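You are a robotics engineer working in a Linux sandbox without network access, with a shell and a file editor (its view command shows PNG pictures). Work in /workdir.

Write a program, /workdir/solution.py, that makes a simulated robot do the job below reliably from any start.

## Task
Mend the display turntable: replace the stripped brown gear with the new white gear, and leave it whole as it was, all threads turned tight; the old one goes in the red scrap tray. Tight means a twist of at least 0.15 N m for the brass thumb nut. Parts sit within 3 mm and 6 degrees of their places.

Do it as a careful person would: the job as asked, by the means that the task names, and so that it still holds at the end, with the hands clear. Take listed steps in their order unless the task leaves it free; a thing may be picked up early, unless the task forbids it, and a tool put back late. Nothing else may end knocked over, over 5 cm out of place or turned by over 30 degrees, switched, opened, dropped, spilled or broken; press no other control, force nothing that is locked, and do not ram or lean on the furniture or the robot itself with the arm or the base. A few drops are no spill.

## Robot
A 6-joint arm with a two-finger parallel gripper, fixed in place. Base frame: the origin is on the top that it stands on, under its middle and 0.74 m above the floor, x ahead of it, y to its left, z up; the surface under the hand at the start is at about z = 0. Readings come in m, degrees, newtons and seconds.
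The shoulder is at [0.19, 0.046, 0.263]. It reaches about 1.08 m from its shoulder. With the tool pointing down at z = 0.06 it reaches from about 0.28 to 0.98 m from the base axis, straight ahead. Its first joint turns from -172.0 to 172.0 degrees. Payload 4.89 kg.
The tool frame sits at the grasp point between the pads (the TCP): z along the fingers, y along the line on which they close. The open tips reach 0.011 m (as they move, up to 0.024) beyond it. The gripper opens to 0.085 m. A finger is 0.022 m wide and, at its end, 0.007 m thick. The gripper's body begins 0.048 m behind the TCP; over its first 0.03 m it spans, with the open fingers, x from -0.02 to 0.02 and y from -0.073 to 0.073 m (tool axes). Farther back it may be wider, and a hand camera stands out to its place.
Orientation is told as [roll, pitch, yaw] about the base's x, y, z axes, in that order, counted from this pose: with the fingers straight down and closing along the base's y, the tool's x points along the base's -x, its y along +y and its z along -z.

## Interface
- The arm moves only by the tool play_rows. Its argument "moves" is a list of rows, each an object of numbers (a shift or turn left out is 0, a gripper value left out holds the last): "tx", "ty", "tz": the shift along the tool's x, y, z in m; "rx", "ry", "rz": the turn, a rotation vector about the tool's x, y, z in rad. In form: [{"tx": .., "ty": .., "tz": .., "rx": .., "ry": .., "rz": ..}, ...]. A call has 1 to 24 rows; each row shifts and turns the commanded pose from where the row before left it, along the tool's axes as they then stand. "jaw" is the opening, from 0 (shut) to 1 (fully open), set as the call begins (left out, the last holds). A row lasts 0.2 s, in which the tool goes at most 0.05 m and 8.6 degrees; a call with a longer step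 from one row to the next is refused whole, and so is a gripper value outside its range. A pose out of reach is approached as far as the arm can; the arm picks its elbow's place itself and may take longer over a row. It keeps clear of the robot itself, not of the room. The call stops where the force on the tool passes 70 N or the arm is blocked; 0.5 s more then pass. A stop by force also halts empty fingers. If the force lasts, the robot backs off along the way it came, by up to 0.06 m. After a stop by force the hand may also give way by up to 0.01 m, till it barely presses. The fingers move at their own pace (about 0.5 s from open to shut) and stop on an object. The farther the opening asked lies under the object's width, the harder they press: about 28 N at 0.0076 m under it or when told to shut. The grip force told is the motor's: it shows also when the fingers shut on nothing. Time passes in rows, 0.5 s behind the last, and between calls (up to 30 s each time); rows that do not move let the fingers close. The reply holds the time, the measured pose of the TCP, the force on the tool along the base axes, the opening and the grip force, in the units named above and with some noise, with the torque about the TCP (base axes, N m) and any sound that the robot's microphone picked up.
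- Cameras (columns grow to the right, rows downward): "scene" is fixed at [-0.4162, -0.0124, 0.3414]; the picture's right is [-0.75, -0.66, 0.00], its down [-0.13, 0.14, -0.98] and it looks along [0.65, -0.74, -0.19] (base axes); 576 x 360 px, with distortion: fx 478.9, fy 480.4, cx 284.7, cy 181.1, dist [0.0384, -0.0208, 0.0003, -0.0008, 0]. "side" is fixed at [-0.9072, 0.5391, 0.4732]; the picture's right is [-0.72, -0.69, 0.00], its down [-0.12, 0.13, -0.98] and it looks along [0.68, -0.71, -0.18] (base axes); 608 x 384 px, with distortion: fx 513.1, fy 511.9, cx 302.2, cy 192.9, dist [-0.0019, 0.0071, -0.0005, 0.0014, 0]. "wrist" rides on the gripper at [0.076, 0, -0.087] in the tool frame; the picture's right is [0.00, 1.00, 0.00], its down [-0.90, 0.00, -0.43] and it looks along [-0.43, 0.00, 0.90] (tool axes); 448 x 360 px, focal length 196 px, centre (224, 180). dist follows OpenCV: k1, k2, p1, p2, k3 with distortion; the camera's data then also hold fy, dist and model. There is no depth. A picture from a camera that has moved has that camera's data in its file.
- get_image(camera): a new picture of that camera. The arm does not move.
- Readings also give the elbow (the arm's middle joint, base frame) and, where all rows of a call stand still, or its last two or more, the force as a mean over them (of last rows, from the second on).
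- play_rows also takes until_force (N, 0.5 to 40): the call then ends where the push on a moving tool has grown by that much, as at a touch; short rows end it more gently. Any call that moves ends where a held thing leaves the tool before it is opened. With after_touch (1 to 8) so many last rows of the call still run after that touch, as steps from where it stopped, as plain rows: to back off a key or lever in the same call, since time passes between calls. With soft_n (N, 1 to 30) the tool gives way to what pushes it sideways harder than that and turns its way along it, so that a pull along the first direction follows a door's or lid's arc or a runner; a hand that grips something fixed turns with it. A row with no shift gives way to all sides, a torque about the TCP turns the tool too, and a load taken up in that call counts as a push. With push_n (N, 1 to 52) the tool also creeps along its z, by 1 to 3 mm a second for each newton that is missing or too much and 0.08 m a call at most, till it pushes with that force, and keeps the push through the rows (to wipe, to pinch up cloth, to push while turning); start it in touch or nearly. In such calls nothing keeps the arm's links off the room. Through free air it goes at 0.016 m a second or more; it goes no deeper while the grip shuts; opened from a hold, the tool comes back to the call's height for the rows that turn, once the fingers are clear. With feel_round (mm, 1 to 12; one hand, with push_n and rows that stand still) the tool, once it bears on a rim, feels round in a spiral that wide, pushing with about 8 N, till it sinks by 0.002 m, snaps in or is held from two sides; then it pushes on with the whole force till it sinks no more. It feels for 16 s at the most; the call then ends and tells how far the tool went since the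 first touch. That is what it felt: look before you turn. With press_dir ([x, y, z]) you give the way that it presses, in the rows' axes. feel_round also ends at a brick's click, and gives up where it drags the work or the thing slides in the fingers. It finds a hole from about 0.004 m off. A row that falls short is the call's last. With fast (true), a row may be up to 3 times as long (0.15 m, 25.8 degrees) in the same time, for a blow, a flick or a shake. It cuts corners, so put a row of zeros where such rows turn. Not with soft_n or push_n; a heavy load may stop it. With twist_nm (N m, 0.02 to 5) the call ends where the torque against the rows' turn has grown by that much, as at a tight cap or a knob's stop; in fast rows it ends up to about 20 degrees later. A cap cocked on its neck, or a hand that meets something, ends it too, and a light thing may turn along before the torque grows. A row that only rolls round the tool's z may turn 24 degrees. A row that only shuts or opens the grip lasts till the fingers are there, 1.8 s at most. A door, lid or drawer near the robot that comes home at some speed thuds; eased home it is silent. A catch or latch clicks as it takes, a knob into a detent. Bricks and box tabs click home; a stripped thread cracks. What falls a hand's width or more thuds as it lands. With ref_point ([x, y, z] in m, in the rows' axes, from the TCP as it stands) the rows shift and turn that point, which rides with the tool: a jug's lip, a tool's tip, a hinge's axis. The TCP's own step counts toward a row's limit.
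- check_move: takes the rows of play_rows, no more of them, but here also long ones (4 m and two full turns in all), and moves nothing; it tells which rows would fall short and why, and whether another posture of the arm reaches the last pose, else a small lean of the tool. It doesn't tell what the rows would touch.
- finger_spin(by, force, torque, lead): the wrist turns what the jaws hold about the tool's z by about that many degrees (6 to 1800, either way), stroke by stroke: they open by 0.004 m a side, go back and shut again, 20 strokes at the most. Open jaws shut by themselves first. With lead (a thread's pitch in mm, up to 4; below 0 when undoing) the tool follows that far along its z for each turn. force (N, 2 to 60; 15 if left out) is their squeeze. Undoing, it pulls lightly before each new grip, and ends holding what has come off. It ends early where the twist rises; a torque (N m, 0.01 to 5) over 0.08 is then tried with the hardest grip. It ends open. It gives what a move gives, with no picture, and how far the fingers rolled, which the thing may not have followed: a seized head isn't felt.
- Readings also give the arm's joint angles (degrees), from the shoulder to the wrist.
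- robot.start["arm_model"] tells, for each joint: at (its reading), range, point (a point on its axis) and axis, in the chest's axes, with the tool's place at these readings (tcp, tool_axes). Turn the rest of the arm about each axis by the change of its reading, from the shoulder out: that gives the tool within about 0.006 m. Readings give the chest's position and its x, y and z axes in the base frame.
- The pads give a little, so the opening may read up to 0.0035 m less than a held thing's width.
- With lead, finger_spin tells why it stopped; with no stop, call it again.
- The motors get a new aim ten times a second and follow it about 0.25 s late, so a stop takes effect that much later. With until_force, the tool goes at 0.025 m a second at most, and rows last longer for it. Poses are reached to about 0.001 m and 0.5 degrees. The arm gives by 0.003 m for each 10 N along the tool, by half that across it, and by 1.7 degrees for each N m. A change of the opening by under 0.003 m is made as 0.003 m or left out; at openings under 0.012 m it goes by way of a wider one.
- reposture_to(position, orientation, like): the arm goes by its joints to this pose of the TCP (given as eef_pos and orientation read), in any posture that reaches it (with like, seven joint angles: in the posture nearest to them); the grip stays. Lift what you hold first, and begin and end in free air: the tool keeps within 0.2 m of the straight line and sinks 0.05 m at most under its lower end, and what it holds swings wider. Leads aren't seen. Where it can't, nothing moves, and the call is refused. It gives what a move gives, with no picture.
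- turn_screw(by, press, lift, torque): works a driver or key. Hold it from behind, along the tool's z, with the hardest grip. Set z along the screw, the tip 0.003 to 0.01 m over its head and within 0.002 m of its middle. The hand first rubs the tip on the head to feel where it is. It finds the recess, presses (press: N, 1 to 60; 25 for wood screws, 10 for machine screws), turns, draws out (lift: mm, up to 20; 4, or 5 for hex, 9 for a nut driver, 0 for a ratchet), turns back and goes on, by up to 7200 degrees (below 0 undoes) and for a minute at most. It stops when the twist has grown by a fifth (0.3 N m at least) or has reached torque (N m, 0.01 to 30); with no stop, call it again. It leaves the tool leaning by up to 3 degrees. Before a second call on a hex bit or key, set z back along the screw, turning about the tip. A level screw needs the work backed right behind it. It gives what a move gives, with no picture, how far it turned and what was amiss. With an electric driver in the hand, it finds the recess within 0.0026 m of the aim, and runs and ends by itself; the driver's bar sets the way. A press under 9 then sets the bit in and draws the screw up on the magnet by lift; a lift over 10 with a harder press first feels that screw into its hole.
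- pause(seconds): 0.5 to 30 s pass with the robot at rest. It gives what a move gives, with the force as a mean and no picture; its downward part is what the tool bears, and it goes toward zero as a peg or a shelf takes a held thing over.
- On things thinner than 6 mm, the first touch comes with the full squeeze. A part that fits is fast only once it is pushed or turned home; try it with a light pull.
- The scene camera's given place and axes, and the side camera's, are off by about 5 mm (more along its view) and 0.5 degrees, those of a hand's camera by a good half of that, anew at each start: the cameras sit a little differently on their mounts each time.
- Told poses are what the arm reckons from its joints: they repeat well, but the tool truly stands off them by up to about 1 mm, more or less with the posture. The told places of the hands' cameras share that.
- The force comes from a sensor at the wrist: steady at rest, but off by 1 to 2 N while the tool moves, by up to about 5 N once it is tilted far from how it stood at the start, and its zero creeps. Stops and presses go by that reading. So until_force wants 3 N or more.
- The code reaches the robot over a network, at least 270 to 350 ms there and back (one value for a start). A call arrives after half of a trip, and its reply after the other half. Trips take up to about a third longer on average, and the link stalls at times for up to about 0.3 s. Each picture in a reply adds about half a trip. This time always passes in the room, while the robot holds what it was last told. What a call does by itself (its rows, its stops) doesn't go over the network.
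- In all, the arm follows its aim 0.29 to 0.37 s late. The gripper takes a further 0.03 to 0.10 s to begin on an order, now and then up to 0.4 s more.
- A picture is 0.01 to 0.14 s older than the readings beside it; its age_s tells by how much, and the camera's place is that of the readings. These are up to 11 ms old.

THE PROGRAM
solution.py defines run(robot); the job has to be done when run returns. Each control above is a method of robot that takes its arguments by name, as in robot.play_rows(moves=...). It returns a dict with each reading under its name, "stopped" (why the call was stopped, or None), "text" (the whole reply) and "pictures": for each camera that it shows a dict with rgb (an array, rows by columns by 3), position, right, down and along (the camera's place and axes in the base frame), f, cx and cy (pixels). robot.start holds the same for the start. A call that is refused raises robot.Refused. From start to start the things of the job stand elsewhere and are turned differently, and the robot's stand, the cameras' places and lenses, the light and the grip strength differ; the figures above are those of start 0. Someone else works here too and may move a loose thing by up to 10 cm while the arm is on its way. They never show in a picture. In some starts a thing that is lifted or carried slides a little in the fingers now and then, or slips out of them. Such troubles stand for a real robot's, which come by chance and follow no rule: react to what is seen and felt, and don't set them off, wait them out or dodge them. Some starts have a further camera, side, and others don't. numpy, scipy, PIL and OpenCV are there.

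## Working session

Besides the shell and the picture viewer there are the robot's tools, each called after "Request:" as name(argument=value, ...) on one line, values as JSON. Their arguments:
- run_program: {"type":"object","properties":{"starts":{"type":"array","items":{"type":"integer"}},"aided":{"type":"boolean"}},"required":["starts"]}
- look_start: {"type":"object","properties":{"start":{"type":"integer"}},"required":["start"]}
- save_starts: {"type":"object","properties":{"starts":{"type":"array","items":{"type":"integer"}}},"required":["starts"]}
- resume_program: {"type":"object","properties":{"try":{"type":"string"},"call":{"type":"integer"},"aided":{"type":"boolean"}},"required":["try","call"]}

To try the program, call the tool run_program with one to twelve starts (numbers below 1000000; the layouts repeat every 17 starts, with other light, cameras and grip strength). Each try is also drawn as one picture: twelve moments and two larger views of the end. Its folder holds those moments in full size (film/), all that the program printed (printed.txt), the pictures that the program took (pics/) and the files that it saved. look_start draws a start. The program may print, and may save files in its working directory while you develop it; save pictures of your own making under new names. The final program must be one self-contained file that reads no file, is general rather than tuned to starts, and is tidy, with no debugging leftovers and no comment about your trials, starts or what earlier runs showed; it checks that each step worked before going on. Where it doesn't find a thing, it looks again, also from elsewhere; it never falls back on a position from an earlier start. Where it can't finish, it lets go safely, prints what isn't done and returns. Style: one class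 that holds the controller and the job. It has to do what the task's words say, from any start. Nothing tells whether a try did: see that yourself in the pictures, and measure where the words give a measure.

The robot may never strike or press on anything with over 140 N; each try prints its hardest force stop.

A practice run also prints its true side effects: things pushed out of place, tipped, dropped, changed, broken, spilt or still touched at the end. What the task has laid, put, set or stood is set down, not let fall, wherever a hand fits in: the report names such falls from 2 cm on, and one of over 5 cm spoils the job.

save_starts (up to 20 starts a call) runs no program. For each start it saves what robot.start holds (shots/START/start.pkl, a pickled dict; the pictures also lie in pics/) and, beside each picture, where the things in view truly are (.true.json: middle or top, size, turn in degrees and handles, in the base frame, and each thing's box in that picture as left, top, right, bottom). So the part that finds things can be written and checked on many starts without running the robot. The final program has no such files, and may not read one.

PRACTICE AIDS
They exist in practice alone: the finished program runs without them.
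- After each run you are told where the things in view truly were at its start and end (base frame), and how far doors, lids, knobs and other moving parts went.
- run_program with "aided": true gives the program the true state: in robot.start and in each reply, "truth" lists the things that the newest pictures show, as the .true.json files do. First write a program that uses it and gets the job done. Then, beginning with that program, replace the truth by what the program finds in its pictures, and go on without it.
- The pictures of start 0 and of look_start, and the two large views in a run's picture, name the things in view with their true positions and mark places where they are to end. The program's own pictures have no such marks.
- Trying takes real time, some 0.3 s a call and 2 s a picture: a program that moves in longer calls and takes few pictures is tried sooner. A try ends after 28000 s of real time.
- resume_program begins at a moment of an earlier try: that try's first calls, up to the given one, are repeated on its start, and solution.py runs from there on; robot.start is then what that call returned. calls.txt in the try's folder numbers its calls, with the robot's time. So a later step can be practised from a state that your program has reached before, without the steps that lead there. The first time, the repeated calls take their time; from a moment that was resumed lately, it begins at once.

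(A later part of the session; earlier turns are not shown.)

```bash
cd /workdir; grep -v "^ *[0-9.]* *\. [0-9]* {'jaw'" runs/015_start4/trace.txt | cut -c1-190 | awk '$1>425 && $1<800' | head -150
```

```text
  429.8    . 6 {'until_force': 5} 0.7332 0.2069 0.093 | -0.1 0.1 27.5 F -0.2 -0.3 0.1 Mz 0.01 op 0.0248 stopped in row 3: the force on the tool changed by as much a ["stopped in row 3: the f
  436.3    . 6 {'until_force': 5} 0.7332 0.2069 0.0932 | -0.1 0.1 27.5 F 0.0 -0.3 0.4 Mz 0.01 op 0.0248 stopped in row 3: the force on the tool changed by as much a ["stopped in row 3: the f
  443.4    . 6 {'until_force': 5} 0.733 0.2068 0.1034 | -0.1 0.1 27.6 F 0.0 -0.1 -0.3 Mz 0.0 op 0.0248  
  444.6   . 1 {'until_force': 8} 0.7329 0.2071 0.1065 | -0.1 0.1 27.6 F 0.2 0.1 -0.5 Mz -0.01 op 0.0248  
  446.0   . 2 {} 0.7335 0.2074 0.1548 | -0.1 0.1 27.6 F 0.7 -0.5 0.1 Mz -0.01 op 0.0248  
  446.0   > parking_spot far nut -2.5657
  446.0    = [0.455 0.155]
  446.0   > lay_down [0.455 0.155] -2.5657
  448.9    . 8 {} 0.4549 0.1544 0.155 | 0.2 0.3 -2.7 F 0.2 -0.3 -0.6 Mz -0.01 op 0.0248  
  450.5    . 3 {} 0.4546 0.1551 0.0633 | 0.2 0.3 -2.7 F 0.2 0.4 0.8 Mz 0.01 op 0.0248  
  454.4    . 16 {'until_force': 4.0} 0.4553 0.1547 0.0275 | 0.2 0.3 -2.7 F 0.2 0.0 0.8 Mz 0.01 op 0.0248 stopped in row 15: the force on the tool changed by as much  ["stopped in row 15: the
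  457.2    . 2 {} 0.4547 0.1547 0.0674 | 0.2 0.2 -2.7 F -0.3 -0.2 0.1 Mz -0.03 op 0.0367  
  457.2  > take_off bridge
  457.2   > hover bridge
  458.7    . 3 {} 0.4547 0.1545 0.1553 | -0.1 -0.1 -2.7 F 0.3 -0.1 0.1 Mz -0.02 op 0.0367  
  460.9    . 6 {} 0.669 0.2109 0.1548 | -0.2 0.2 -2.6 F -0.5 0.1 0.5 Mz -0.01 op 0.0367  
  460.9    look #12 hover/take_off
  460.9    fit 20 [660.  210.3   0.   -2.4] d [ 0.5 -0.2  0.   0.2] q 0.96 
  460.9   > grasp bridge [0.67   0.2098 0.075 ] -2.3899
  464.7    . 2 {} 0.6701 0.21 0.0947 | -0.2 0.0 -2.2 F 0.1 0.1 0.8 Mz 0.0 op 0.0508  
  466.7    . 5 {'until_force': 5} 0.6703 0.2098 0.0751 | -0.1 0.0 -2.2 F -0.1 0.0 0.8 Mz 0.02 op 0.0508  
  472.1   . 12 {'until_force': 8} 0.67 0.21 0.1085 | -0.1 -0.1 -2.2 F 0.5 -0.2 -1.4 Mz -0.01 op 0.0382  
  473.5   . 2 {} 0.6699 0.2098 0.1556 | -0.1 0.0 -2.2 F -0.4 -0.3 -1.4 Mz -0.01 op 0.0382  
  473.5   > parking_spot bridge -2.3899
  473.5    = [0.89 0.08]
  473.5   > lay_down [0.89 0.08] -2.3899
  476.3    . 7 {} 0.9003 0.0803 0.1557 | -0.1 0.0 -2.2 F 0.6 -0.2 -0.8 Mz -0.01 op 0.0382  
  477.9    . 3 {} 0.9005 0.0799 0.0596 | -0.2 -0.1 -2.2 F -0.1 0.7 -1.2 Mz 0.01 op 0.0382  
  481.7    . 16 {'until_force': 4.0} 0.9003 0.0802 0.0246 | -0.1 -0.1 -2.2 F -0.3 -0.1 0.4 Mz 0.02 op 0.0382 stopped in row 15: the force on the tool changed by as much  ["stopped in row 15:
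  484.4    . 2 {} 0.9 0.0803 0.0647 | -0.1 -0.1 -2.2 F -0.1 0.1 0.0 Mz -0.01 op 0.0504  
  484.4  > take_off brown gear
  484.4   > hover brown gear
  486.0    . 3 {} 0.8998 0.0799 0.1551 | 0.2 0.1 -2.7 F 0.1 -0.2 0.4 Mz 0.0 op 0.0504  
  488.4    . 7 {} 0.6944 0.209 0.1555 | 0.2 -0.1 -2.7 F -0.7 -0.5 0.6 Mz 0.0 op 0.0504  
  488.4    look #13 hover/take_off
  488.4    fit 14 [659.5 210.6   0.   -2.4] d [-0.5  0.3  0.  -0. ] q 1.00 
  488.4   > grasp brown gear [0.694  0.2091 0.0635] -2.4094
  492.2    . 2 {} 0.6942 0.2096 0.0827 | -0.1 -0.1 -2.1 F 0.0 -0.2 0.3 Mz 0.02 op 0.0274  
  493.4    . 1 {} 0.6942 0.2096 0.0831 | -0.1 -0.1 -2.2 F -0.1 -0.5 0.6 Mz 0.02 op 0.0274  
  494.6    . 1 {} 0.6944 0.2079 0.0832 | -0.1 -0.1 -2.2 F 0.0 -0.4 0.5 Mz 0.02 op 0.0274  
  495.8    . 1 {} 0.6934 0.2099 0.083 | -0.1 -0.1 -2.2 F 0.4 -0.3 0.9 Mz 0.01 op 0.0274  
  497.8    . 5 {'until_force': 5} 0.6935 0.2098 0.0634 | -0.1 -0.1 -2.2 F 0.9 -0.1 0.3 Mz 0.02 op 0.0274  
  503.1   . 13 {'until_force': 8} 0.6934 0.2091 0.0999 | -0.1 -0.1 -2.7 F -0.1 -0.7 0.5 Mz 0.0 op 0.0148  
  504.5   . 2 {} 0.6934 0.2094 0.1549 | -0.1 -0.1 -2.7 F 0.3 0.0 0.1 Mz -0.01 op 0.0148  
  504.5   > scrap
  504.5    > find scrap tray 0.22
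  508.1     . 13 {} 0.8626 0.3728 0.2196 | -0.1 0.2 94.7 F 0.7 0.2 -0.3 Mz 0.0 op 0.0148  
  508.1     look #14 inspect/find/scrap
  508.1        TRUE in hand [ 0.3  1.6 -1.1] tilt 0 yaw 0
  508.1     > recognise scrap tray [0.8677 0.3077 0.     9.6156]
  508.1      > spots scrap tray
  508.1       = [(array([ 0.87,  0.31,  0.  , 12.  ]), 0.87)]
  508.1      fit 1 [867.7 306.5   0.    9.3] d [-2.6 -3.3  0.  -2.7] q 0.50 
  508.1      = [0.8677 0.3065 0.     9.314 ]
  508.1     = [0.8677 0.3065 0.     9.314 ]
  508.1    > lay_down [0.8677 0.3065 0.    ] 94.4577 0.004 [ 0. -0.  0.]
  510.8     . 3 {} 0.868 0.3062 0.1546 | -0.1 0.1 94.6 F 0.6 0.4 0.3 Mz 0.01 op 0.0148  
  512.4     . 3 {} 0.8677 0.3064 0.0726 | 0.0 0.1 94.6 F -0.1 0.2 0.4 Mz 0.01 op 0.0148  
  516.0     . 15 {'until_force': 4.0} 0.8685 0.3064 0.0391 | 0.0 0.1 94.6 F 0.3 -0.1 1.2 Mz 0.01 op 0.0148 stopped in row 14: the force on the tool changed by as much  ["stopped in row 14: t
  518.6     . 1 {} 0.8674 0.3065 0.079 | 0.0 0.1 94.6 F 0.2 -0.3 -0.1 Mz -0.01 op 0.0281  
  518.6  > put_on white gear
  518.6   > pick_up white gear
  519.8    > find white gear 0.155
  521.1     . 2 {} 0.8678 0.306 0.1551 | 0.0 0.1 94.6 F -0.8 0.3 0.2 Mz -0.01 op 0.0281  
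  524.1     . 10 {} 0.621 0.289 0.1548 | 0.3 0.0 16.0 F 0.2 -1.0 1.0 Mz 0.0 op 0.0281  
  527.1     . 10 {} 0.3756 0.2711 0.1551 | 0.3 0.0 -62.3 F -0.2 0.3 0.1 Mz 0.01 op 0.0281  
  527.1     look #15 inspect/find/pick_up
  527.1     > recognise white gear [0.3452 0.3289 0.004  0.    ]
  527.1      > spots white gear
  527.1       = [(array([0.351, 0.332, 0.   , 0.   ]), 0.93), (array([0.415, 0.417, 0.   , 0.   ]), 0.21)]
  527.1      fit 3 [349.9 332.1   4.    0. ] d [-0.7  0.2  0.   0. ] q 0.75 
  527.1      fit 3 [414.9 421.1   0.    0. ] d [0.2 4.6 0.  0. ] q 0.29 
  527.1      = [0.3499 0.3321 0.004  0.    ]
  527.1     = [0.3499 0.3321 0.004  0.    ]
  530.7    . 10 {} 0.413 0.3469 0.1556 | -0.4 0.1 12.7 F 0.4 -0.4 0.4 Mz 0.0 op 0.0281  
  532.1    . 2 {} 0.4134 0.3467 0.0996 | -0.2 0.1 12.5 F -0.1 -0.3 0.9 Mz 0.02 op 0.0281  
  532.1    look #16 inspect/pick_up/put_on
  532.1    > recognise white gear [0.3499 0.3321 0.004  0.    ]
  532.1     > spots white gear
  532.1      = [(array([0.349, 0.333, 0.   , 0.   ]), 0.79), (array([0.577, 0.152, 0.   , 0.   ]), 0.23), (array([0.414, 0.414, 0.   , 0.   ]), 0.23), (array([0.574, 0.181, 0.   , 0.   ]), 0
  532.1     fit 3 [350.1 332.1   4.    0. ] d [ 0.7 -0.6  0.   0. ] q 0.56 
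  532.1     fit 3 [580.  152.1   0.    0. ] d [3.1 0.2 0.  0. ] q 0.22 
  532.1     fit 3 [414.5 420.8   0.    0. ] d [1.  6.4 0.  0. ] q 0.31 
  532.1     fit 3 [573.7 182.4   0.    0. ] d [-0.3  1.4  0.   0. ] q 0.48 
  532.1     = [0.3501 0.3321 0.004  0.    ]
  532.1    > grasp white gear [0.3501 0.3321 0.0385] 12.5906
  535.5     . 2 {} 0.3501 0.3321 0.0593 | -0.2 0.0 12.5 F 0.4 -0.2 1.1 Mz 0.01 op 0.0281  
  537.7     . 6 {'until_force': 5} 0.3501 0.3321 0.0387 | -0.1 0.0 12.5 F 0.1 0.0 0.5 Mz 0.02 op 0.0281  
  540.6    . 3 {} 0.3502 0.3322 0.1551 | 0.3 0.3 12.5 F 0.6 0.0 0.5 Mz -0.01 op 0.0155  
  540.6   > offer white gear 0.012
  540.6    > hover white gear
  543.7     . 10 {} 0.6947 0.2092 0.154 | 0.3 0.2 -2.5 F 0.2 -0.1 0.0 Mz -0.01 op 0.0155  
  543.7     look #17 hover/offer
  543.7        TRUE in hand [-0.7 -0.2 -0.5] tilt 0 yaw -104
  543.7     fit 12 [659.8 210.9   0.   -2.2] d [0.2 0.3 0.  0.2] q 1.00 
  543.7    > check_hold
  545.6    . 2 {} 0.6944 0.2095 0.1054 | 0.3 0.1 -2.5 F 0.0 0.4 0.3 Mz 0.02 op 0.0155  
  548.8    . 23 {'until_force': 4.0} 0.6946 0.2091 0.0889 | 0.2 0.1 -2.5 F -0.5 -1.6 0.2 Mz -0.01 op 0.0155 stopped in row 11: the force on the tool changed by as much  ["stopped in row 11: 
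  552.9    . 2 {'push_n': 8, 'feel_round': 3} 0.6946 0.2088 0.0642 | -0.4 -0.1 -1.9 F -0.1 -0.3 1.3 Mz 0.01 op 0.0155 stopped in row 2: it sank and bears again, or is held from two sides; th
  554.0    . 1 {} 0.6947 0.2086 0.0655 | -0.1 0.3 -1.9 F 0.3 0.3 0.6 Mz 0.01 op 0.0155  
  555.5    . 2 {'until_force': 4.0} 0.6948 0.2086 0.0642 | -0.1 0.3 -1.9 F 0.0 0.3 1.7 Mz 0.02 op 0.0155 stopped in row 2: the force on the tool changed by as much a ["stopped in row 2: the 
  555.5    = 0.0635
  558.9   . 5 {'until_force': 8} 0.695 0.2087 0.0839 | -0.1 0.3 -1.9 F 0.5 0.3 0.2 Mz -0.01 op 0.0277  
  558.9  > put_on bridge
  558.9   > pick_up bridge
  560.3    > find bridge 0.155
  561.7     . 2 {} 0.6944 0.2083 0.1554 | -0.1 0.0 -1.9 F 0.5 0.2 0.5 Mz -0.01 op 0.0504  
  564.3     . 8 {} 0.9551 0.0766 0.155 | -0.1 0.1 -2.3 F 0.6 0.4 0.1 Mz 0.0 op 0.0504  
  564.3     look #18 inspect/find/pick_up
  564.3     > recognise bridge [ 0.89    0.08    0.     -2.3899]
  564.3      > spots bridge
  564.3       = [(array([0.893, 0.082, 0.   , 0.   ]), 0.65), (array([ 0.903,  0.272,  0.   , 12.   ]), 0.29)]
  564.3      fit 6 [890.1  81.6   0.   -2.5] d [-3.1 -0.7  0.  -2.5] q 0.94 
  564.3      fit 6 [890.2  81.6   0.  177.6] d [-3.  -0.7  0.  -2.4] q 0.76 
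  564.3      fit 6 [899.9 275.    0.    8. ] d [-2.9  2.7  0.  -4. ] q 0.20 
  564.3      fit 6 [899.8 275.    0.  188. ] d [-2.9  2.7  0.  -4. ] q 0.20 
  564.3      = [ 0.8901  0.0816  0.     -2.4512]
  564.3     = [ 0.8901  0.0816  0.     -2.4512]
  566.5    . 1 {} 0.955 0.0786 0.1548 | -0.2 0.0 -2.3 F 0.9 0.2 0.9 Mz 0.0 op 0.0504  
  567.8    . 1 {} 0.955 0.0786 0.13 | -0.1 0.0 -2.3 F 0.2 0.4 0.4 Mz 0.02 op 0.0504  
  567.8    look #19 inspect/pick_up/put_on
  567.8    > recognise bridge [ 0.8901  0.0816  0.     -2.4512]
  567.8     > spots bridge
  567.8      = [(array([0.899, 0.081, 0.   , 0.   ]), 0.7), (array([ 0.903,  0.277,  0.   , 18.   ]), 0.39)]
  567.8     fit 6 [892.9  81.5   0.   -2.4] d [-6.6  1.   0.  -2.4] q 0.67 
  567.8     fit 6 [899.7  81.3   0.  177.6] d [ 0.2  0.7  0.  -2.4] q 0.67 
  567.8     fit 6 [901.4 277.4   0.   16.9] d [-1.2  0.5  0.  -1.1] q 0.14 
  567.8     fit 6 [901.5 277.2   0.  197.1] d [-1.1  0.4  0.  -0.9] q 0.13 
  567.8     = [ 0.8929  0.0815  0.     -2.4364]
  567.8    > grasp bridge [0.9028 0.0811 0.024 ] -2.4364
  571.8     . 3 {} 0.9022 0.0819 0.0442 | -0.2 0.0 -2.3 F 0.2 -0.1 0.7 Mz 0.01 op 0.0504  
  573.2     . 1 {} 0.9036 0.0808 0.044 | 0.1 0.2 -2.7 F 0.4 -0.3 0.2 Mz 0.0 op 0.0504  
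  574.3     . 1 {} 0.9019 0.081 0.0439 | 0.1 0.2 -2.6 F 0.3 -0.3 0.7 Mz 0.0 op 0.0504  
  575.5     . 1 {} 0.9037 0.0812 0.0442 | 0.1 0.2 -2.6 F 0.5 -0.4 0.5 Mz 0.01 op 0.0504  
  577.7     . 6 {'until_force': 5} 0.9036 0.0813 0.0243 | 0.1 0.2 -2.6 F 0.2 0.0 0.8 Mz 0.01 op 0.0504  
  581.5    . 4 {} 0.9036 0.0814 0.1554 | 0.0 0.1 -2.6 F 0.2 0.1 -0.1 Mz -0.01 op 0.0382  
  581.5   > offer bridge 0.006
  581.5    > hover bridge
  583.9     . 7 {} 0.6701 0.211 0.1562 | 0.0 0.1 -2.6 F 0.7 0.3 -0.7 Mz 0.01 op 0.0382  
  583.9     look #20 hover/offer
  583.9        TRUE in hand [-4.1 -0.6 -0.2] tilt 0 yaw 1
  583.9     fit 15 [659.8 210.6   0.   -2.3] d [ 0.  -0.3  0.  -0. ] q 0.79 
  583.9    > check_hold
  585.9    . 2 {} 0.6701 0.2109 0.1144 | 0.1 0.1 -2.2 F -0.8 -0.5 -0.9 Mz 0.0 op 0.0382  
  587.2    . 1 {} 0.6701 0.2109 0.1145 | 0.1 0.1 -2.2 F -0.5 -0.5 -1.0 Mz 0.01 op 0.0382  
  588.4    . 1 {} 0.6693 0.2101 0.115 | 0.1 0.1 -2.2 F -0.3 -0.4 -0.6 Mz 0.0 op 0.0382  
  589.6    . 1 {} 0.6703 0.2095 0.1143 | 0.1 0.1 -2.2 F 0.3 0.2 -0.3 Mz 0.0 op 0.0382  
  592.3    . 21 {'until_force': 4.0} 0.6708 0.2098 0.1019 | 0.0 0.1 -2.2 F -0.6 -0.4 1.1 Mz 0.01 op 0.0382 stopped in row 9: the force on the tool changed by as much a ["stopped in row 9: th
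  596.9    . 2 {'push_n': 8, 'feel_round': 3} 0.6714 0.2085 0.095 | 0.1 0.0 -2.1 F -0.5 0.0 2.1 Mz 0.01 op 0.0382 stopped in row 2: it sank and bears again, or is held from two sides; the co
  598.1    . 1 {} 0.6714 0.2085 0.0955 | 0.1 0.1 -2.2 F 0.3 0.2 -0.8 Mz 0.01 op 0.0382  
```

```bash
cd /workdir && ls && cat core.py
```

```text
ana.py
body.py
bundle.py
core.py
data.py
dev.py
lib.py
mk.sh
mont.py
pics
rect.py
runs
shots
solution.py
start0
td.py
tmp
tv.py
zoom.py
"""Mends the display turntable: the stripped brown gear is swapped for the new white one.

Lengths are in metres, angles in degrees. A pose is (x, y, z, yaw) of a part's bottom centre.
"""
from collections import namedtuple

import cv2
import numpy as np
from scipy.ndimage import map_coordinates
from scipy.optimize import least_squares
from scipy.spatial.transform import Rotation

# An upright disc (radius r) or slab (half sides hx, hy) from z0 to z1. Its outline shows as a step
# in the colour cue, higher inside for sign 1 and spread over the width soft. Without a cue it only
# hides other outlines.
Solid = namedtuple("Solid", "x y z0 z1 r hx hy cue sign soft", defaults=(0, 0, 0, None, 1, 0))
# blob: the solid by which it is spotted. size: the radius that it takes up. width: the opening when
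# it is held. grip: x and z of the TCP on it. seat: its x and z on the turntable. entry: the z of
# its bottom where it meets the top of its pin.
Part = namedtuple("Part", "solids blob size width grip seat entry", defaults=(None,) * 4)

SPINDLE, PIN, STUD = -0.016, 0.0345, 0.0738
BASE = [Solid(0, 0, 0.0285, 0.0285, hx=0.0916, hy=0.0607, cue="light"),
        Solid(0.0348, 0.0284, 0.0285, 0.0285, 0.0141, cue="light", sign=-1),
        *[Solid(x, y, 0.0295, 0.0295, 0.0027, cue="light", sign=-1)
          for x in (-0.0836, 0.0836) for y in (-0.0528, 0.0528)],
        *[Solid(x, 0, 0.0285, 0.072, 0.005) for x in (-STUD, STUD)],
        Solid(SPINDLE, 0, 0.029, 0.037, 0.034), Solid(SPINDLE, 0, 0.037, 0.078, 0.011),
        Solid(SPINDLE, 0, 0.078, 0.107, 0.004), Solid(PIN, 0, 0.029, 0.037, 0.02)]
NUT = Part([Solid(0, 0, 0.014, 0.014, 0.0123, cue="brass"),
            Solid(0, 0, 0.014, 0.014, 0.0033, cue="brass", sign=-1), Solid(0, 0, 0, 0.014, 0.0123)],
           Solid(0, 0, 0.01, 0.01, 0.0125, cue="brass"), 0.013, 0.0248, (0, 0.028), None, 0.072)
GEAR = Part([Solid(0, 0, 0.008, 0.008, 0.0175, cue="white", soft=0.004),
             Solid(0, 0, 0.021, 0.021, 0.003, cue="light", sign=-1), Solid(0, 0, 0.008, 0.021, 0.006)],
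            Solid(0, 0, 0.01, 0.01, 0.0175, cue="white"), 0.02, 0.0155, (0, 0.0345), (PIN, 0.029), 0.06)
PARTS = {
    "cap": Part([Solid(0, 0, 0.016, 0.016, 0.009, cue="pale", soft=0.002), Solid(0, 0, 0, 0.017, 0.01)],
                Solid(0, 0, 0.014, 0.014, 0.009, cue="white"),
                0.01, 0.0193, (0, 0.0255), (SPINDLE, 0.097), 0.107),
    "platter": Part([Solid(0, 0, 0.006, 0.006, 0.0617, cue="light", sign=-1),
                     Solid(0, 0, 0.018, 0.018, 0.0157, cue="light"), Solid(0, 0, 0, 0.005, 0.0645)],
                    Solid(0, 0, 0.006, 0.006, 0.0617, cue="dark"),
                    0.065, 0.031, (0, 0.032), (SPINDLE, 0.078), 0.107),
    "near nut": NUT._replace(seat=(-STUD, 0.059)),
    "far nut": NUT._replace(seat=(STUD, 0.059)),
    "bridge": Part([Solid(0, 0, 0.004, 0.008, hx=0.0882, hy=0.019, cue="red"),
                    *[Solid(x, 0, 0.008, 0.008, r, cue="red", sign=-1)
                      for x, r in ((-STUD, 0.0036), (SPINDLE, 0.0118), (PIN, 0.0031), (STUD, 0.0036))],
                    Solid(0.05, 0, 0.008, 0.02, hx=0.006, hy=0.006)],
                   Solid(0, 0, 0.007, 0.007, hx=0.088, hy=0.019, cue="red"),
                   0.09, 0.0382, (0.01, 0.024), (0, 0.051), 0.078),
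    "brown gear": GEAR._replace(solids=[Solid(0, 0, 0, 0.008, 0.02), Solid(0, 0, 0.008, 0.021, 0.0075)]),
    "white gear": GEAR,
    "turntable": Part(BASE, Solid(0, 0, 0.04, 0.04, hx=0.1, hy=0.07, cue="white"), 0.12),
    "scrap tray": Part([Solid(0, 0, 0.022, 0.022, hx=0.064, hy=0.064, cue="red")],
                       Solid(0, 0, 0.015, 0.015, hx=0.062, hy=0.062, cue="red"), 0.09),
}
TRAY_FLOOR = 0.004
PITCH = 0.001                             # of the thumb nuts' thread
TIGHT = 0.28                              # N m, well over the 0.15 asked for
CARRY, LOOKOUT = 0.155, 0.37              # TCP heights that clear the turntable, and all on the table
CELL, CELLS = 0.005, 520                  # the map of bare table, centred on the robot
DOWN = np.diag([-1.0, 1.0, -1.0])         # the tool's axes at yaw 0
UP = np.array([0.0, 0.0, 1.0])
WOOD = np.array([1.18, 1.0, 0.77])        # the table's hue in white light
MOUNT_SPREAD = np.array([0.0015, 0.0015, 0.006, 0.006, 0.006, 0.006, 0.3])


def spin(yaw):
    return Rotation.from_euler("z", yaw, degrees=True).as_matrix()


def place(pose, points):
    """Points given in a part's frame, in the robot's base frame."""
    return np.asarray(points, float) @ spin(pose[3]).T + pose[:3]


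def wrap(angle):
    return (angle + 180) % 360 - 180


def apart(a, b):
    return np.linalg.norm(np.asarray(a)[..., :2] - np.asarray(b)[..., :2], axis=-1)


def inside(solid, xy):
    """How far points lie inside a solid's footprint (negative outside)."""
    d = np.abs(xy - [solid.x, solid.y]) - [solid.hx, solid.hy]
    return solid.r - np.linalg.norm(np.maximum(d, 0), axis=-1) - np.minimum(d.max(-1), 0)


def outline(solid):
    """Points round a solid's footprint, and the outward normal at each."""
    if solid.r:
        turns = np.linspace(0, 2 * np.pi, max(16, int(solid.r * 3000)), endpoint=False)
        normals = np.c_[np.cos(turns), np.sin(turns)]
        return solid.r * normals + [solid.x, solid.y], normals
    half, points, normals = np.array([solid.hx, solid.hy]), [], []
    for normal in np.array([(1.0, 0), (-1, 0), (0, 1), (0, -1)]):
        along = np.abs(normal[::-1]) * half
        shares = np.linspace(-0.88, 0.88, int(along.sum() * 1000))
        points.append(normal * half + shares[:, None] * along)
        normals.append(np.tile(normal, (len(shares), 1)))
    return np.vstack(points) + [solid.x, solid.y], np.vstack(normals)


class Mender:
    """The controller and the job. A step that fails raises RuntimeError, and is tried again."""

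    def __init__(self, robot):
        self.robot = robot
        self.mount = np.zeros(7)   # the hand camera's shift and turn on its mount, and its glare in pixels
        self.gain = None           # white balance
        self.bare = np.zeros((CELLS, CELLS), np.uint8)
        self.base = None           # the turntable's pose
        self.fitted = ["brown gear", "bridge", "near nut", "far nut", "platter", "cap"]
        self.loose = {}            # the pose at which each loose thing was last seen
        self.held = None
        self.offset = np.zeros(3)  # of the held part from its proper grip: ahead, left and yaw
        self.read(robot.start)
        self.take_measured_as_aim()

    # ---- moving ----

    def read(self, reply):
        self.reply = reply
        self.pos = np.array(reply["eef_pos"])
        self.axes = Rotation.from_euler("xyz", reply["orientation"], degrees=True).as_matrix() @ DOWN
        self.opening = reply["opening"]

    def take_measured_as_aim(self):
        joints, yaw = self.reply["joint angles"], self.reply["orientation"][2]
        self.aim, self.aim_axes = self.pos, self.axes
        self.yaw = joints[0] - joints[-1] + wrap(yaw - joints[0] + joints[-1])

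    @staticmethod
    def facing(point):
        """The yaw at which the wrist is in the middle of its range over a point."""
        return np.degrees(np.arctan2(point[1], point[0])) - 15

    def unwrap(self, yaw, point):
        return self.facing(point) + wrap(yaw - self.facing(point))

    def rows(self, start, axes, to, goal_axes, count):
        """Equal rows from one pose to another."""
        turn = Rotation.from_matrix(axes.T @ goal_axes).as_rotvec() / count
        shifts = [(axes @ Rotation.from_rotvec(i * turn).as_matrix()).T @ (to - start) / count for i in range(count)]
        return [dict(zip(("tx", "ty", "tz", "rx", "ry", "rz"), map(float, (*shift, *turn)))) for shift in shifts]

    def play(self, rows, **how):
        """Plays rows and gives why they stopped early, if they did."""
        for first in range(0, len(rows), 24):
            self.read(self.robot.play_rows(moves=rows[first:first + 24], **how))
            if self.reply["stopped"]:
                break
        if self.held and self.opening < PARTS[self.held].width - 0.005 or "left the tool" in self.reply["text"]:
            self.take_measured_as_aim()
            name, self.held = self.held, None
            raise RuntimeError(f"the {name} slipped out of the fingers")
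        return self.reply["stopped"]

    def move(self, to, yaw=None, lean=(0, 0, 0), step=0.04, trust=0.25, must=True, **how):
        """Moves in a straight line, fingers down but for the lean; gives whether until_force stopped it.

        Rows start from the commanded pose, which is tracked and drawn toward the measured one by trust.
        """
        to, yaw = np.array(to, float), self.yaw if yaw is None else yaw
        goal_axes = Rotation.from_rotvec(lean, degrees=True).as_matrix() @ spin(yaw) @ DOWN
        if abs(yaw - self.yaw) > 150:
            self.move((self.aim + to) / 2, (self.yaw + yaw) / 2, lean, step, trust, must, **how)
        start = self.aim
        angle = np.degrees(Rotation.from_matrix(self.aim_axes.T @ goal_axes).magnitude())
        count = int(max(np.linalg.norm(to - start) / step, angle / 8)) + 1
        stopped = self.play(self.rows(start, self.aim_axes, to, goal_axes, count), **how)
        self.aim, self.aim_axes, self.yaw = to, goal_axes, yaw
        if stopped and "as much as was asked" in stopped:
            self.aim = start + (to - start) * ((self.pos - start) @ (to - start)) / ((to - start) @ (to - start))
            return True
        if stopped or np.linalg.norm(self.pos - to) > 0.006:
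            self.take_measured_as_aim()
            if must or stopped and "reach" not in stopped:
                raise RuntimeError(f"the arm did not get to {to.round(3)}: {stopped or 'out of reach'}")
        else:
            error = Rotation.from_matrix(goal_axes.T @ self.axes).as_rotvec()
            self.aim = to + trust * (self.pos - to)
            self.aim_axes = goal_axes @ Rotation.from_rotvec(trust * error).as_matrix()
        return False

    def level(self, z, **how):
        """Moves straight up or down."""
        return self.move((*self.aim[:2], z), **{"trust": 0, **how})

    def feel(self, z, force=4.0, step=0.002, **how):
        """Moves up or down until something is touched; gives whether it was."""
        return self.level(z, step=step, until_force=force, **how)

    def travel(self, to, yaw, z=CARRY, **how):
        """Goes over a point at height z, rising clear of the turntable first."""
        clear = max(CARRY, min(z, self.aim[2]))
        if self.aim[2] < clear - 0.01:
            self.level(clear)
        self.move((*to[:2], max(z, CARRY)), yaw, **how)
        if z < CARRY:
            self.move((*to[:2], z), **how)

    def settle(self, to):
        """Takes out what the joints' friction leaves between the measured place and the wanted one."""
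        for _ in range(3):
            if apart(to, self.pos) < 0.00025:
                break
            self.move(self.aim + np.append(to[:2] - self.pos[:2], 0), trust=0)

    def jaws(self, opening):
        self.play([{}], jaw=min(opening / 0.085, 1.0))

    def reaches(self, points, yaw, lean=(0, 0, 0)):
        axes = Rotation.from_rotvec(lean, degrees=True).as_matrix() @ spin(yaw) @ DOWN
        rows = self.rows(self.aim, self.aim_axes, np.array(points[0]), axes, 1)
        for start, to in zip(points, points[1:]):
            rows += self.rows(np.array(start), axes, np.array(to), axes, 1)
        return "short by" not in self.robot.check_move(moves=rows)["text"]

    # ---- seeing ----

    def look(self):
        return self.develop(self.robot.get_image(camera="wrist")["pictures"]["wrist"])

    def develop(self, picture):
        """A view: the picture's camera and colour cues, and the pixels that the hand leaves free."""
        rgb = picture["rgb"].astype(np.float32)
        if self.gain is None:
            hue = rgb / (rgb[..., 1:2] + 1)
            wood = (np.abs(hue - WOOD) < (0.2, 0.1, 0.1)).all(-1) & (hue[..., 0] > 1.1)
            wood &= (rgb[..., 1] > 90) & (rgb[..., 0] < 245)
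            self.gain = WOOD / np.median(hue[wood], axis=0) if wood.sum() > 2000 else np.ones(3)
        r, g, b = cv2.split(cv2.GaussianBlur(rgb * self.gain.astype(np.float32), (0, 0), 0.6))
        light = (r + g + b) / 3
        white = np.minimum((b - 0.62 * r) / 0.38, (r - 0.6 * b) / 0.4)
        view = dict(picture, light=light, white=white, pale=(light + white) / 2, red=r - 2 * g + b,
                    brass=1.6 * g - 0.5 * r - 1.3 * b, dark=white * np.clip((170 - light) / 60, 0, 1),
                    wood=(r > 1.07 * g) & (r < 1.4 * g) & (b > 0.55 * g) & (b < 0.86 * g) & (g > 25),
                    blue=b - r > 0.35 * light, free=np.ones(light.shape, np.float32))
        inner, tip = self.opening / 2, 0.025 - 1.8 * self.opening ** 2
        for side in (-1, 1):
            pad = [(x, side * y, z) for x in (-0.011, 0.011) for y in (inner, inner + 0.008) for z in (tip, tip - 0.038)]
            joint = [(x, side * y, tip - z) for x in (-0.012, 0.012) for y in (inner + 0.002, inner + 0.02)
                     for z in (0.034, 0.05)]
            body = [(x, side * y, -0.055) for x in (-0.018, 0.018) for y in (-0.01, 0.068)]
            for corners in (pad, pad[1::2] + joint, joint + body[1::2], body):
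                self.blank(view, np.array(corners) @ self.axes.T + self.pos)
        view["free"][297:] = 0
        return view

    def blank(self, view, corners):
        hull = cv2.convexHull(self.project(view, corners).round().astype(np.int32))
        cv2.fillConvexPoly(view["free"], hull, 0)
        cv2.polylines(view["free"], [hull], True, 0, 3)

    def past_held(self, view):
        """The view without the pixels that the held part may hide."""
        view = dict(view, free=view["free"].copy())
        for solid in PARTS[self.held].solids if self.held else []:
            xy, normals = outline(solid._replace(r=solid.r + 0.004))
            self.blank(view, place(self.in_hand(), [(*p, z) for p in xy for z in (solid.z0 - 0.003, solid.z1)]))
        return view

    def camera(self, view):
        axes = np.array([view["right"], view["down"], view["along"]]).T
        return view["position"] + axes @ self.mount[:3], axes @ Rotation.from_rotvec(self.mount[3:6]).as_matrix()

    def project(self, view, points):
        eye, axes = self.camera(view)
        q = (points - eye) @ axes
        return view["f"] * q[..., :2] / np.maximum(q[..., 2:], 1e-3) + (view["cx"] - 0.5, view["cy"] - 0.5)

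    @staticmethod
    def sample(image, pixels):
        return map_coordinates(image, [pixels[..., 1], pixels[..., 0]], order=1)

    def edges(self, view, solids, pose, reach):
        """Seeks the solids' visible outlines within reach pixels of where the pose puts them.

        Gives a row per outline point: the point, its pixel as found, the edge's normal, a weight
< truncated lines 305-446 >
..., [view])
            if share > 0.5:
                return pose
        return None

    # ---- finding things and room for them ----

    def lookout(self, point, turn):
        """A view from high over a point. It adds to the map of bare table."""
        self.travel(point, self.facing(point) + turn, LOOKOUT, must=False)
        view = self.look()
        (wood,), _ = self.from_above(view, [view["wood"]], np.full(2, -CELL * CELLS / 2), CELLS, CELL, 0.0)
        near = apart(self.cells(), view["position"]) < 0.55
        self.bare |= cv2.morphologyEx(np.uint8(near & (wood > 0.5)), cv2.MORPH_OPEN, np.ones((3, 3)))
        return view

    def lookouts(self, point):
        """Views from high over a point, and then from over the bare table round it."""
        point = np.array(point[:2])
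        for turn in (90, 0, -90, 45, -45):
            yield self.lookout(point, turn)
        for angle in range(0, 360, 45):
            other = point + 0.25 * spin(angle)[:2, 0]
            if self.room(other) > 0.08 and self.reaches([(*other, LOOKOUT)], self.facing(other)):
                for turn in (45, -45):
                    yield self.lookout(other, turn)

    @staticmethod
    def cells():
        steps = (np.arange(CELLS) - CELLS / 2) * CELL
        return np.stack(np.broadcast_arrays(steps[:, None], steps), -1)

    def room(self, points, without=None):
        """The distance from points to the nearest thing on the table or to its edge."""
        bare = cv2.morphologyEx(self.bare, cv2.MORPH_CLOSE, np.ones((3, 3)))
        points = np.asarray(points)[..., :2]
        index = np.clip(np.round(points / CELL + CELLS / 2).astype(int), 0, CELLS - 1)
        room = CELL * cv2.distanceTransform(bare, cv2.DIST_L2, 5)[index[..., 0], index[..., 1]]
        if self.base is not None:
            room = np.minimum(room, -inside(PARTS["turntable"].blob, (points - self.base[:2]) @ spin(self.base[3])[:2, :2]))
        return room

    def roomy_yaw(self, point, liked):
        """The yaw nearest to the liked one at which the hand's bulk stays over bare table."""
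        bulk = [(-0.07, 0, 0), (-0.1, 0, 0), (0, 0.06, 0), (0, -0.06, 0)]
        yaws = liked + np.arange(-180, 180, 15)
        yaws = yaws[np.abs(yaws - self.facing(point)) < 150]
        room = self.room(np.array([place((*point[:2], 0, yaw), bulk) for yaw in yaws]))
        return yaws[np.argmin(np.maximum(0.025 - room, 0) @ (1, 1, 0.5, 0.5) + 1e-5 * np.abs(yaws - liked))]

    def parking_spot(self, name, yaw):
        """A clear place on the table near the turntable, with reach to spare."""
        size = PARTS[name].size
        grid = self.cells()[::3, ::3].reshape(-1, 2)
        grid = grid[apart(grid, self.base) < 0.45]
        lack = np.maximum(max(size + 0.04, 0.1) - self.room(grid), 0)
        for other, pose in self.loose.items():
            if other != name:
                lack += np.maximum(size + PARTS[other].size + 0.045 - apart(grid, pose), 0)
        cost = apart(grid, self.base) + 10 * lack
        for _ in range(25):
            spot = grid[cost.argmin()]
            round_it = [(*(spot + 0.07 * spin(angle)[:2, 0]), 0.025) for angle in range(0, 360, 90)]
            if self.reaches([(*spot, CARRY), *round_it], yaw):
                return spot
            cost[apart(grid, spot) < 0.035] = np.inf
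        raise RuntimeError(f"no room to lay the {name} down")

    def inspect(self, name, guess, z, yaw):
        """Looks down at where a loose thing is thought to be; gives its pose, or None."""
        self.travel(place((*guess[:3], yaw), (0.065, 0, 0)), yaw, z, must=False)
        return self.recognise(self.look(), name, guess)

    def find(self, name, z, yaw_over):
        """Finds a loose thing: where it was last seen, or else by a search from high up."""
        def guesses():
            if name in self.loose:
                yield self.loose[name]
            for view in self.lookouts(self.loose.get(name, self.base)):
                yield self.recognise(view, name)

        for guess in guesses():
            pose = None if guess is None else self.inspect(name, guess, z, yaw_over(guess))
            if pose is not None:
                self.loose[name] = pose
                return pose
        raise RuntimeError(f"the {name} was not found")

    def survey(self):
        """Finds the turntable, maps the table round it and calibrates the hand camera on it."""
        self.jaws(0)
        self.level(LOOKOUT)
        for view in self.lookouts(self.pos):
            guess = self.recognise_whole_turntable(view)
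            if guess is not None:
                views = [self.lookout(guess, turn) for turn in (90, 0, -90)]
                self.base = self.recognise_whole_turntable(views[-1])
                if self.base is not None:
                    break
        else:
            raise RuntimeError("the turntable was not found")
        for name in ("white gear", "scrap tray"):
            for view in views:
                if (pose := self.recognise(view, name)) is not None:
                    self.loose[name] = pose
        views = views[-1:]
        self.jaws(0.085)
        for z, turn in ((0.25, -90), (0.145, -90), (0.145, 0), (0.145, 90)):
            yaw = self.facing(self.base) + turn
            self.move((*place((*self.base[:3], yaw), (0.03, 0, 0))[:2], z), yaw)
            views = views[-2:] + [self.look()]
            self.base, share = self.fit(self.solids("turntable"), self.base, views, calibrate=True)
            if share < 0.7:
                self.mount[:] = 0
                raise RuntimeError("the views of the turntable do not agree")

    # ---- handling parts ----

    def in_hand(self):
        """The pose of the held part."""
        grip, yaw = PARTS[self.held].grip, self.reply["orientation"][2] + self.offset[2]
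        return np.append(self.pos + spin(yaw) @ (self.offset[0] - grip[0], self.offset[1], -grip[1]), yaw)

    def over_seat(self, name):
        """The TCP's place with a part held in its seat, and the yaw for that."""
        part = PARTS[name]
        yaw = self.unwrap(self.base[3], self.base)
        point = (part.seat[0] + part.grip[0] - self.offset[0], -self.offset[1], part.seat[1] + part.grip[1])
        return place(self.base, point), yaw - self.offset[2]

    def hover(self, name):
        """Goes over a part's seat and measures the turntable's pose from there; gives the view."""
        for _ in range(3):
            self.travel(*self.over_seat(name))
            view = self.look()
            pose, share = self.fit(self.solids("turntable"), self.base, [self.past_held(view)])
            if share < 0.6:
                self.loose["turntable"] = self.base
                try:
                    self.base = self.find("turntable", 0.3, self.facing)
                finally:
                    del self.loose["turntable"]
                continue
            moved, self.base = apart(pose, self.base), pose
            if moved < 0.003:
                return view
        raise RuntimeError("the turntable could not be measured")

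    def grasp(self, name, point, yaw):
        """Goes down round a part and shuts the fingers on it."""
        part = PARTS[name]
        self.move((*point[:2], self.aim[2]), yaw, jaw=(part.width + 0.012) / 0.085)
        self.move(point + 0.02 * UP)
        self.settle(point)
        if self.feel(point[2], 5, 0.004) and self.pos[2] > point[2] + 0.002:
            raise RuntimeError(f"the fingers met something over the {name}")
        self.jaws(0)
        if abs(self.opening - part.width) > 0.0025:
            raise RuntimeError(f"the fingers missed the {name}")

    def let_go(self, name):
        self.held, self.offset = None, np.zeros(3)
        self.jaws(PARTS[name].width + 0.012)

    def pick_up(self, name):
        """Finds a loose part and lifts it."""
        part = PARTS[name]
        self.jaws(part.width + 0.012)

        def yaw_over(pose):
            liked = self.unwrap(self.base[3], pose)
            return self.unwrap(pose[3], pose) if name == "bridge" else self.roomy_yaw(pose, liked)

        pose = self.find(name, CARRY, yaw_over)
        for _ in range(3):
            guess, yaw = pose, yaw_over(pose)
            pose = self.inspect(name, guess, 0.13 if name == "bridge" else 0.1, yaw)
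            if pose is None or apart(pose, guess) < 0.01:
                break
        if pose is None:
            raise RuntimeError(f"the {name} is not where it was")
        self.loose[name] = pose
        self.grasp(name, place(pose, (part.grip[0], 0, part.grip[1])), yaw_over(pose) if name == "bridge" else yaw)
        self.held = name
        self.level(CARRY)

    def lay_down(self, spot, yaw, floor=0.0, lean=(0, 0, 0)):
        """Sets the held part down gently with its middle on a spot."""
        name, grip = self.held, PARTS[self.held].grip
        point = place((*spot[:2], floor, yaw), (grip[0], 0, grip[1]))
        self.travel(point, yaw, point[2] + 0.035, lean=lean)
        if not self.feel(point[2] - 0.01, step=0.003, lean=lean) or self.pos[2] > point[2] + 0.016:
            raise RuntimeError(f"no bare ground under the {name}")
        self.loose[name] = np.array([*spot[:2], floor, yaw])
        self.let_go(name)
        self.move(self.aim + 0.04 * UP, lean=lean)

    def park(self):
        yaw = self.unwrap(self.base[3], self.base)
        self.lay_down(self.parking_spot(self.held, yaw), yaw)

    def scrap(self):
        """Sets the held gear down in the scrap tray, leaning the tool outward if that is far off."""
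        tray = self.find("scrap tray", 0.22, lambda pose: self.facing(pose) + 90)
        outward = spin(self.facing(tray))[:, 0]
        yaw = self.roomy_yaw(tray, self.facing(tray) + 90)
        for shift, angle in ((0, 0), (0.02, 0), (0.02, 8), (0.02, 16), (0.02, 24), (0.025, 32)):
            spot, lean = tray[:3] - shift * outward, angle * np.cross(outward, UP)
            if self.reaches([spot + CARRY * UP, spot + 0.025 * UP], yaw, lean):
                return self.lay_down(spot - 0.03 * np.sin(np.radians(angle)) * outward, yaw, TRAY_FLOOR, lean)
        raise RuntimeError("the scrap tray is out of reach")

    def offer(self, name, depth):
        """Lowers the held part on to its pins until its bottom is at most depth over its seat."""
        part = PARTS[name]
        self.check_hold(self.hover(name))
        point, yaw = self.over_seat(name)
        self.move((*point[:2], min(CARRY, part.entry + part.grip[1] + 0.012)), yaw)
        self.settle(point)
        for attempt in range(3):
            self.feel(point[2] - 0.002)
            if self.pos[2] < point[2] + depth:
                return point[2]
            self.play([{}] * 2, push_n=8, feel_round=3)
            self.take_measured_as_aim()
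            self.level(self.aim[2] + 0.001)
        raise RuntimeError(f"the {name} does not go on")

    def check_hold(self, view):
        pass

    # ---- the thumb nuts ----

    def roll(self, centre, by, rate, opening, **how):
        """Sets the jaws, and then turns the tool about its axis at a centre; gives whether the twist stopped it."""
        axes = spin(self.yaw) @ DOWN
        count = int(np.ceil(abs(by) / rate))
        rows = [{}, {}] + self.rows(self.aim, self.aim_axes, centre, axes, 1)
        stopped = self.play(rows + [{"rz": float(-np.radians(by) / count)}] * count, jaw=opening / 0.085, **how)
        self.aim, self.aim_axes, self.yaw = centre, spin(self.yaw + by) @ DOWN, self.yaw + by
        if stopped:
            self.take_measured_as_aim()
            if "torque" not in stopped:
                raise RuntimeError(f"the hand was stopped at the nut: {stopped}")
        return bool(stopped)

    @staticmethod
    def stroke(name):
        """Half the angle of a stroke; the bridge's tab stands close to the far nut."""
        return 30 if name == "far nut" else 60

    def unscrew(self, name, point, yaw):
        half, width = self.stroke(name), PARTS[name].width
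        for turns in np.arange(1, 12 * 180 / half) * half / 180:
            self.roll(point + turns * PITCH * UP, yaw + half - self.yaw, 15, 0)
            if turns > 5:
                z = self.pos[2]
                if not self.feel(z + 0.01, 5):
                    return
            self.roll(point + turns * PITCH * UP, yaw - half - self.yaw, 20, width + 0.01)
        raise RuntimeError(f"the {name} does not come off")

    def screw_tight(self, name, point, yaw):
        half, width = self.stroke(name), PARTS[name].width
        top, turned, snug = self.pos[2] - 0.0005, 0.0, False
        self.held = None
        while turned < 12 * 360:
            start = self.yaw
            centre = np.array([*point[:2], max(top - PITCH * (turned + half) / 360, point[2] - 0.0005)])
            met = self.roll(centre, yaw - half - start, 2 if snug else 8, 0, twist_nm=TIGHT if snug else 0.1)
            turned += start - self.yaw
            if met and snug:
                return turned
            snug = met or snug and abs(self.reply["moment"][2]) > 0.08
            self.roll(centre, yaw + half - self.yaw, 20, width + 0.01)
        raise RuntimeError(f"the {name} does not get tight")

    # ---- the job ----

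    def take_off(self, name):
        part = PARTS[name]
        self.hover(name)
        point, yaw = self.over_seat(name)
        self.grasp(name, point, yaw)
        if "nut" in name:
            self.unscrew(name, point, yaw)
        self.held = name
        if self.feel(part.entry + part.grip[1] + 0.006, 16 if name == "cap" else 8, 0.003):
            raise RuntimeError(f"the {name} is stuck")
        self.fitted.remove(name)
        self.level(CARRY)
        self.scrap() if name == "brown gear" else self.park()

    def put_on(self, name):
        self.pick_up(name)
        if name == "white gear":
            seat = self.offer(name, 0.012)
            for turn in (3, 6, 9, 12, -3, -6, -9, -12):
                if self.pos[2] < seat + 0.003:
                    break
                self.move(self.aim + 0.0015 * UP, self.over_seat(name)[1] + turn, trust=0)
                self.feel(seat - 0.002)
        elif "nut" in name:
            seat = self.offer(name, 0.009)
            self.screw_tight(name, *self.over_seat(name))
        else:
            seat = self.offer(name, 0.006)
            self.feel(seat - 0.012, 25 if name == "cap" else 8, 0.001)
        if self.pos[2] > seat + 0.0025:
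            raise RuntimeError(f"the {name} is not home")
        self.let_go(name)
        del self.loose[name]
        self.fitted.append(name)
        self.feel(self.aim[2] + 0.02, 8, 0.005)

    def run(self):
        self.survey()
        for name in ("cap", "platter", "near nut", "far nut", "bridge", "brown gear"):
            self.take_off(name)
        for name in ("white gear", "bridge", "far nut", "near nut", "platter", "cap"):
            self.put_on(name)
        self.level(0.25)


def run(robot):
    Mender(robot).run()
```

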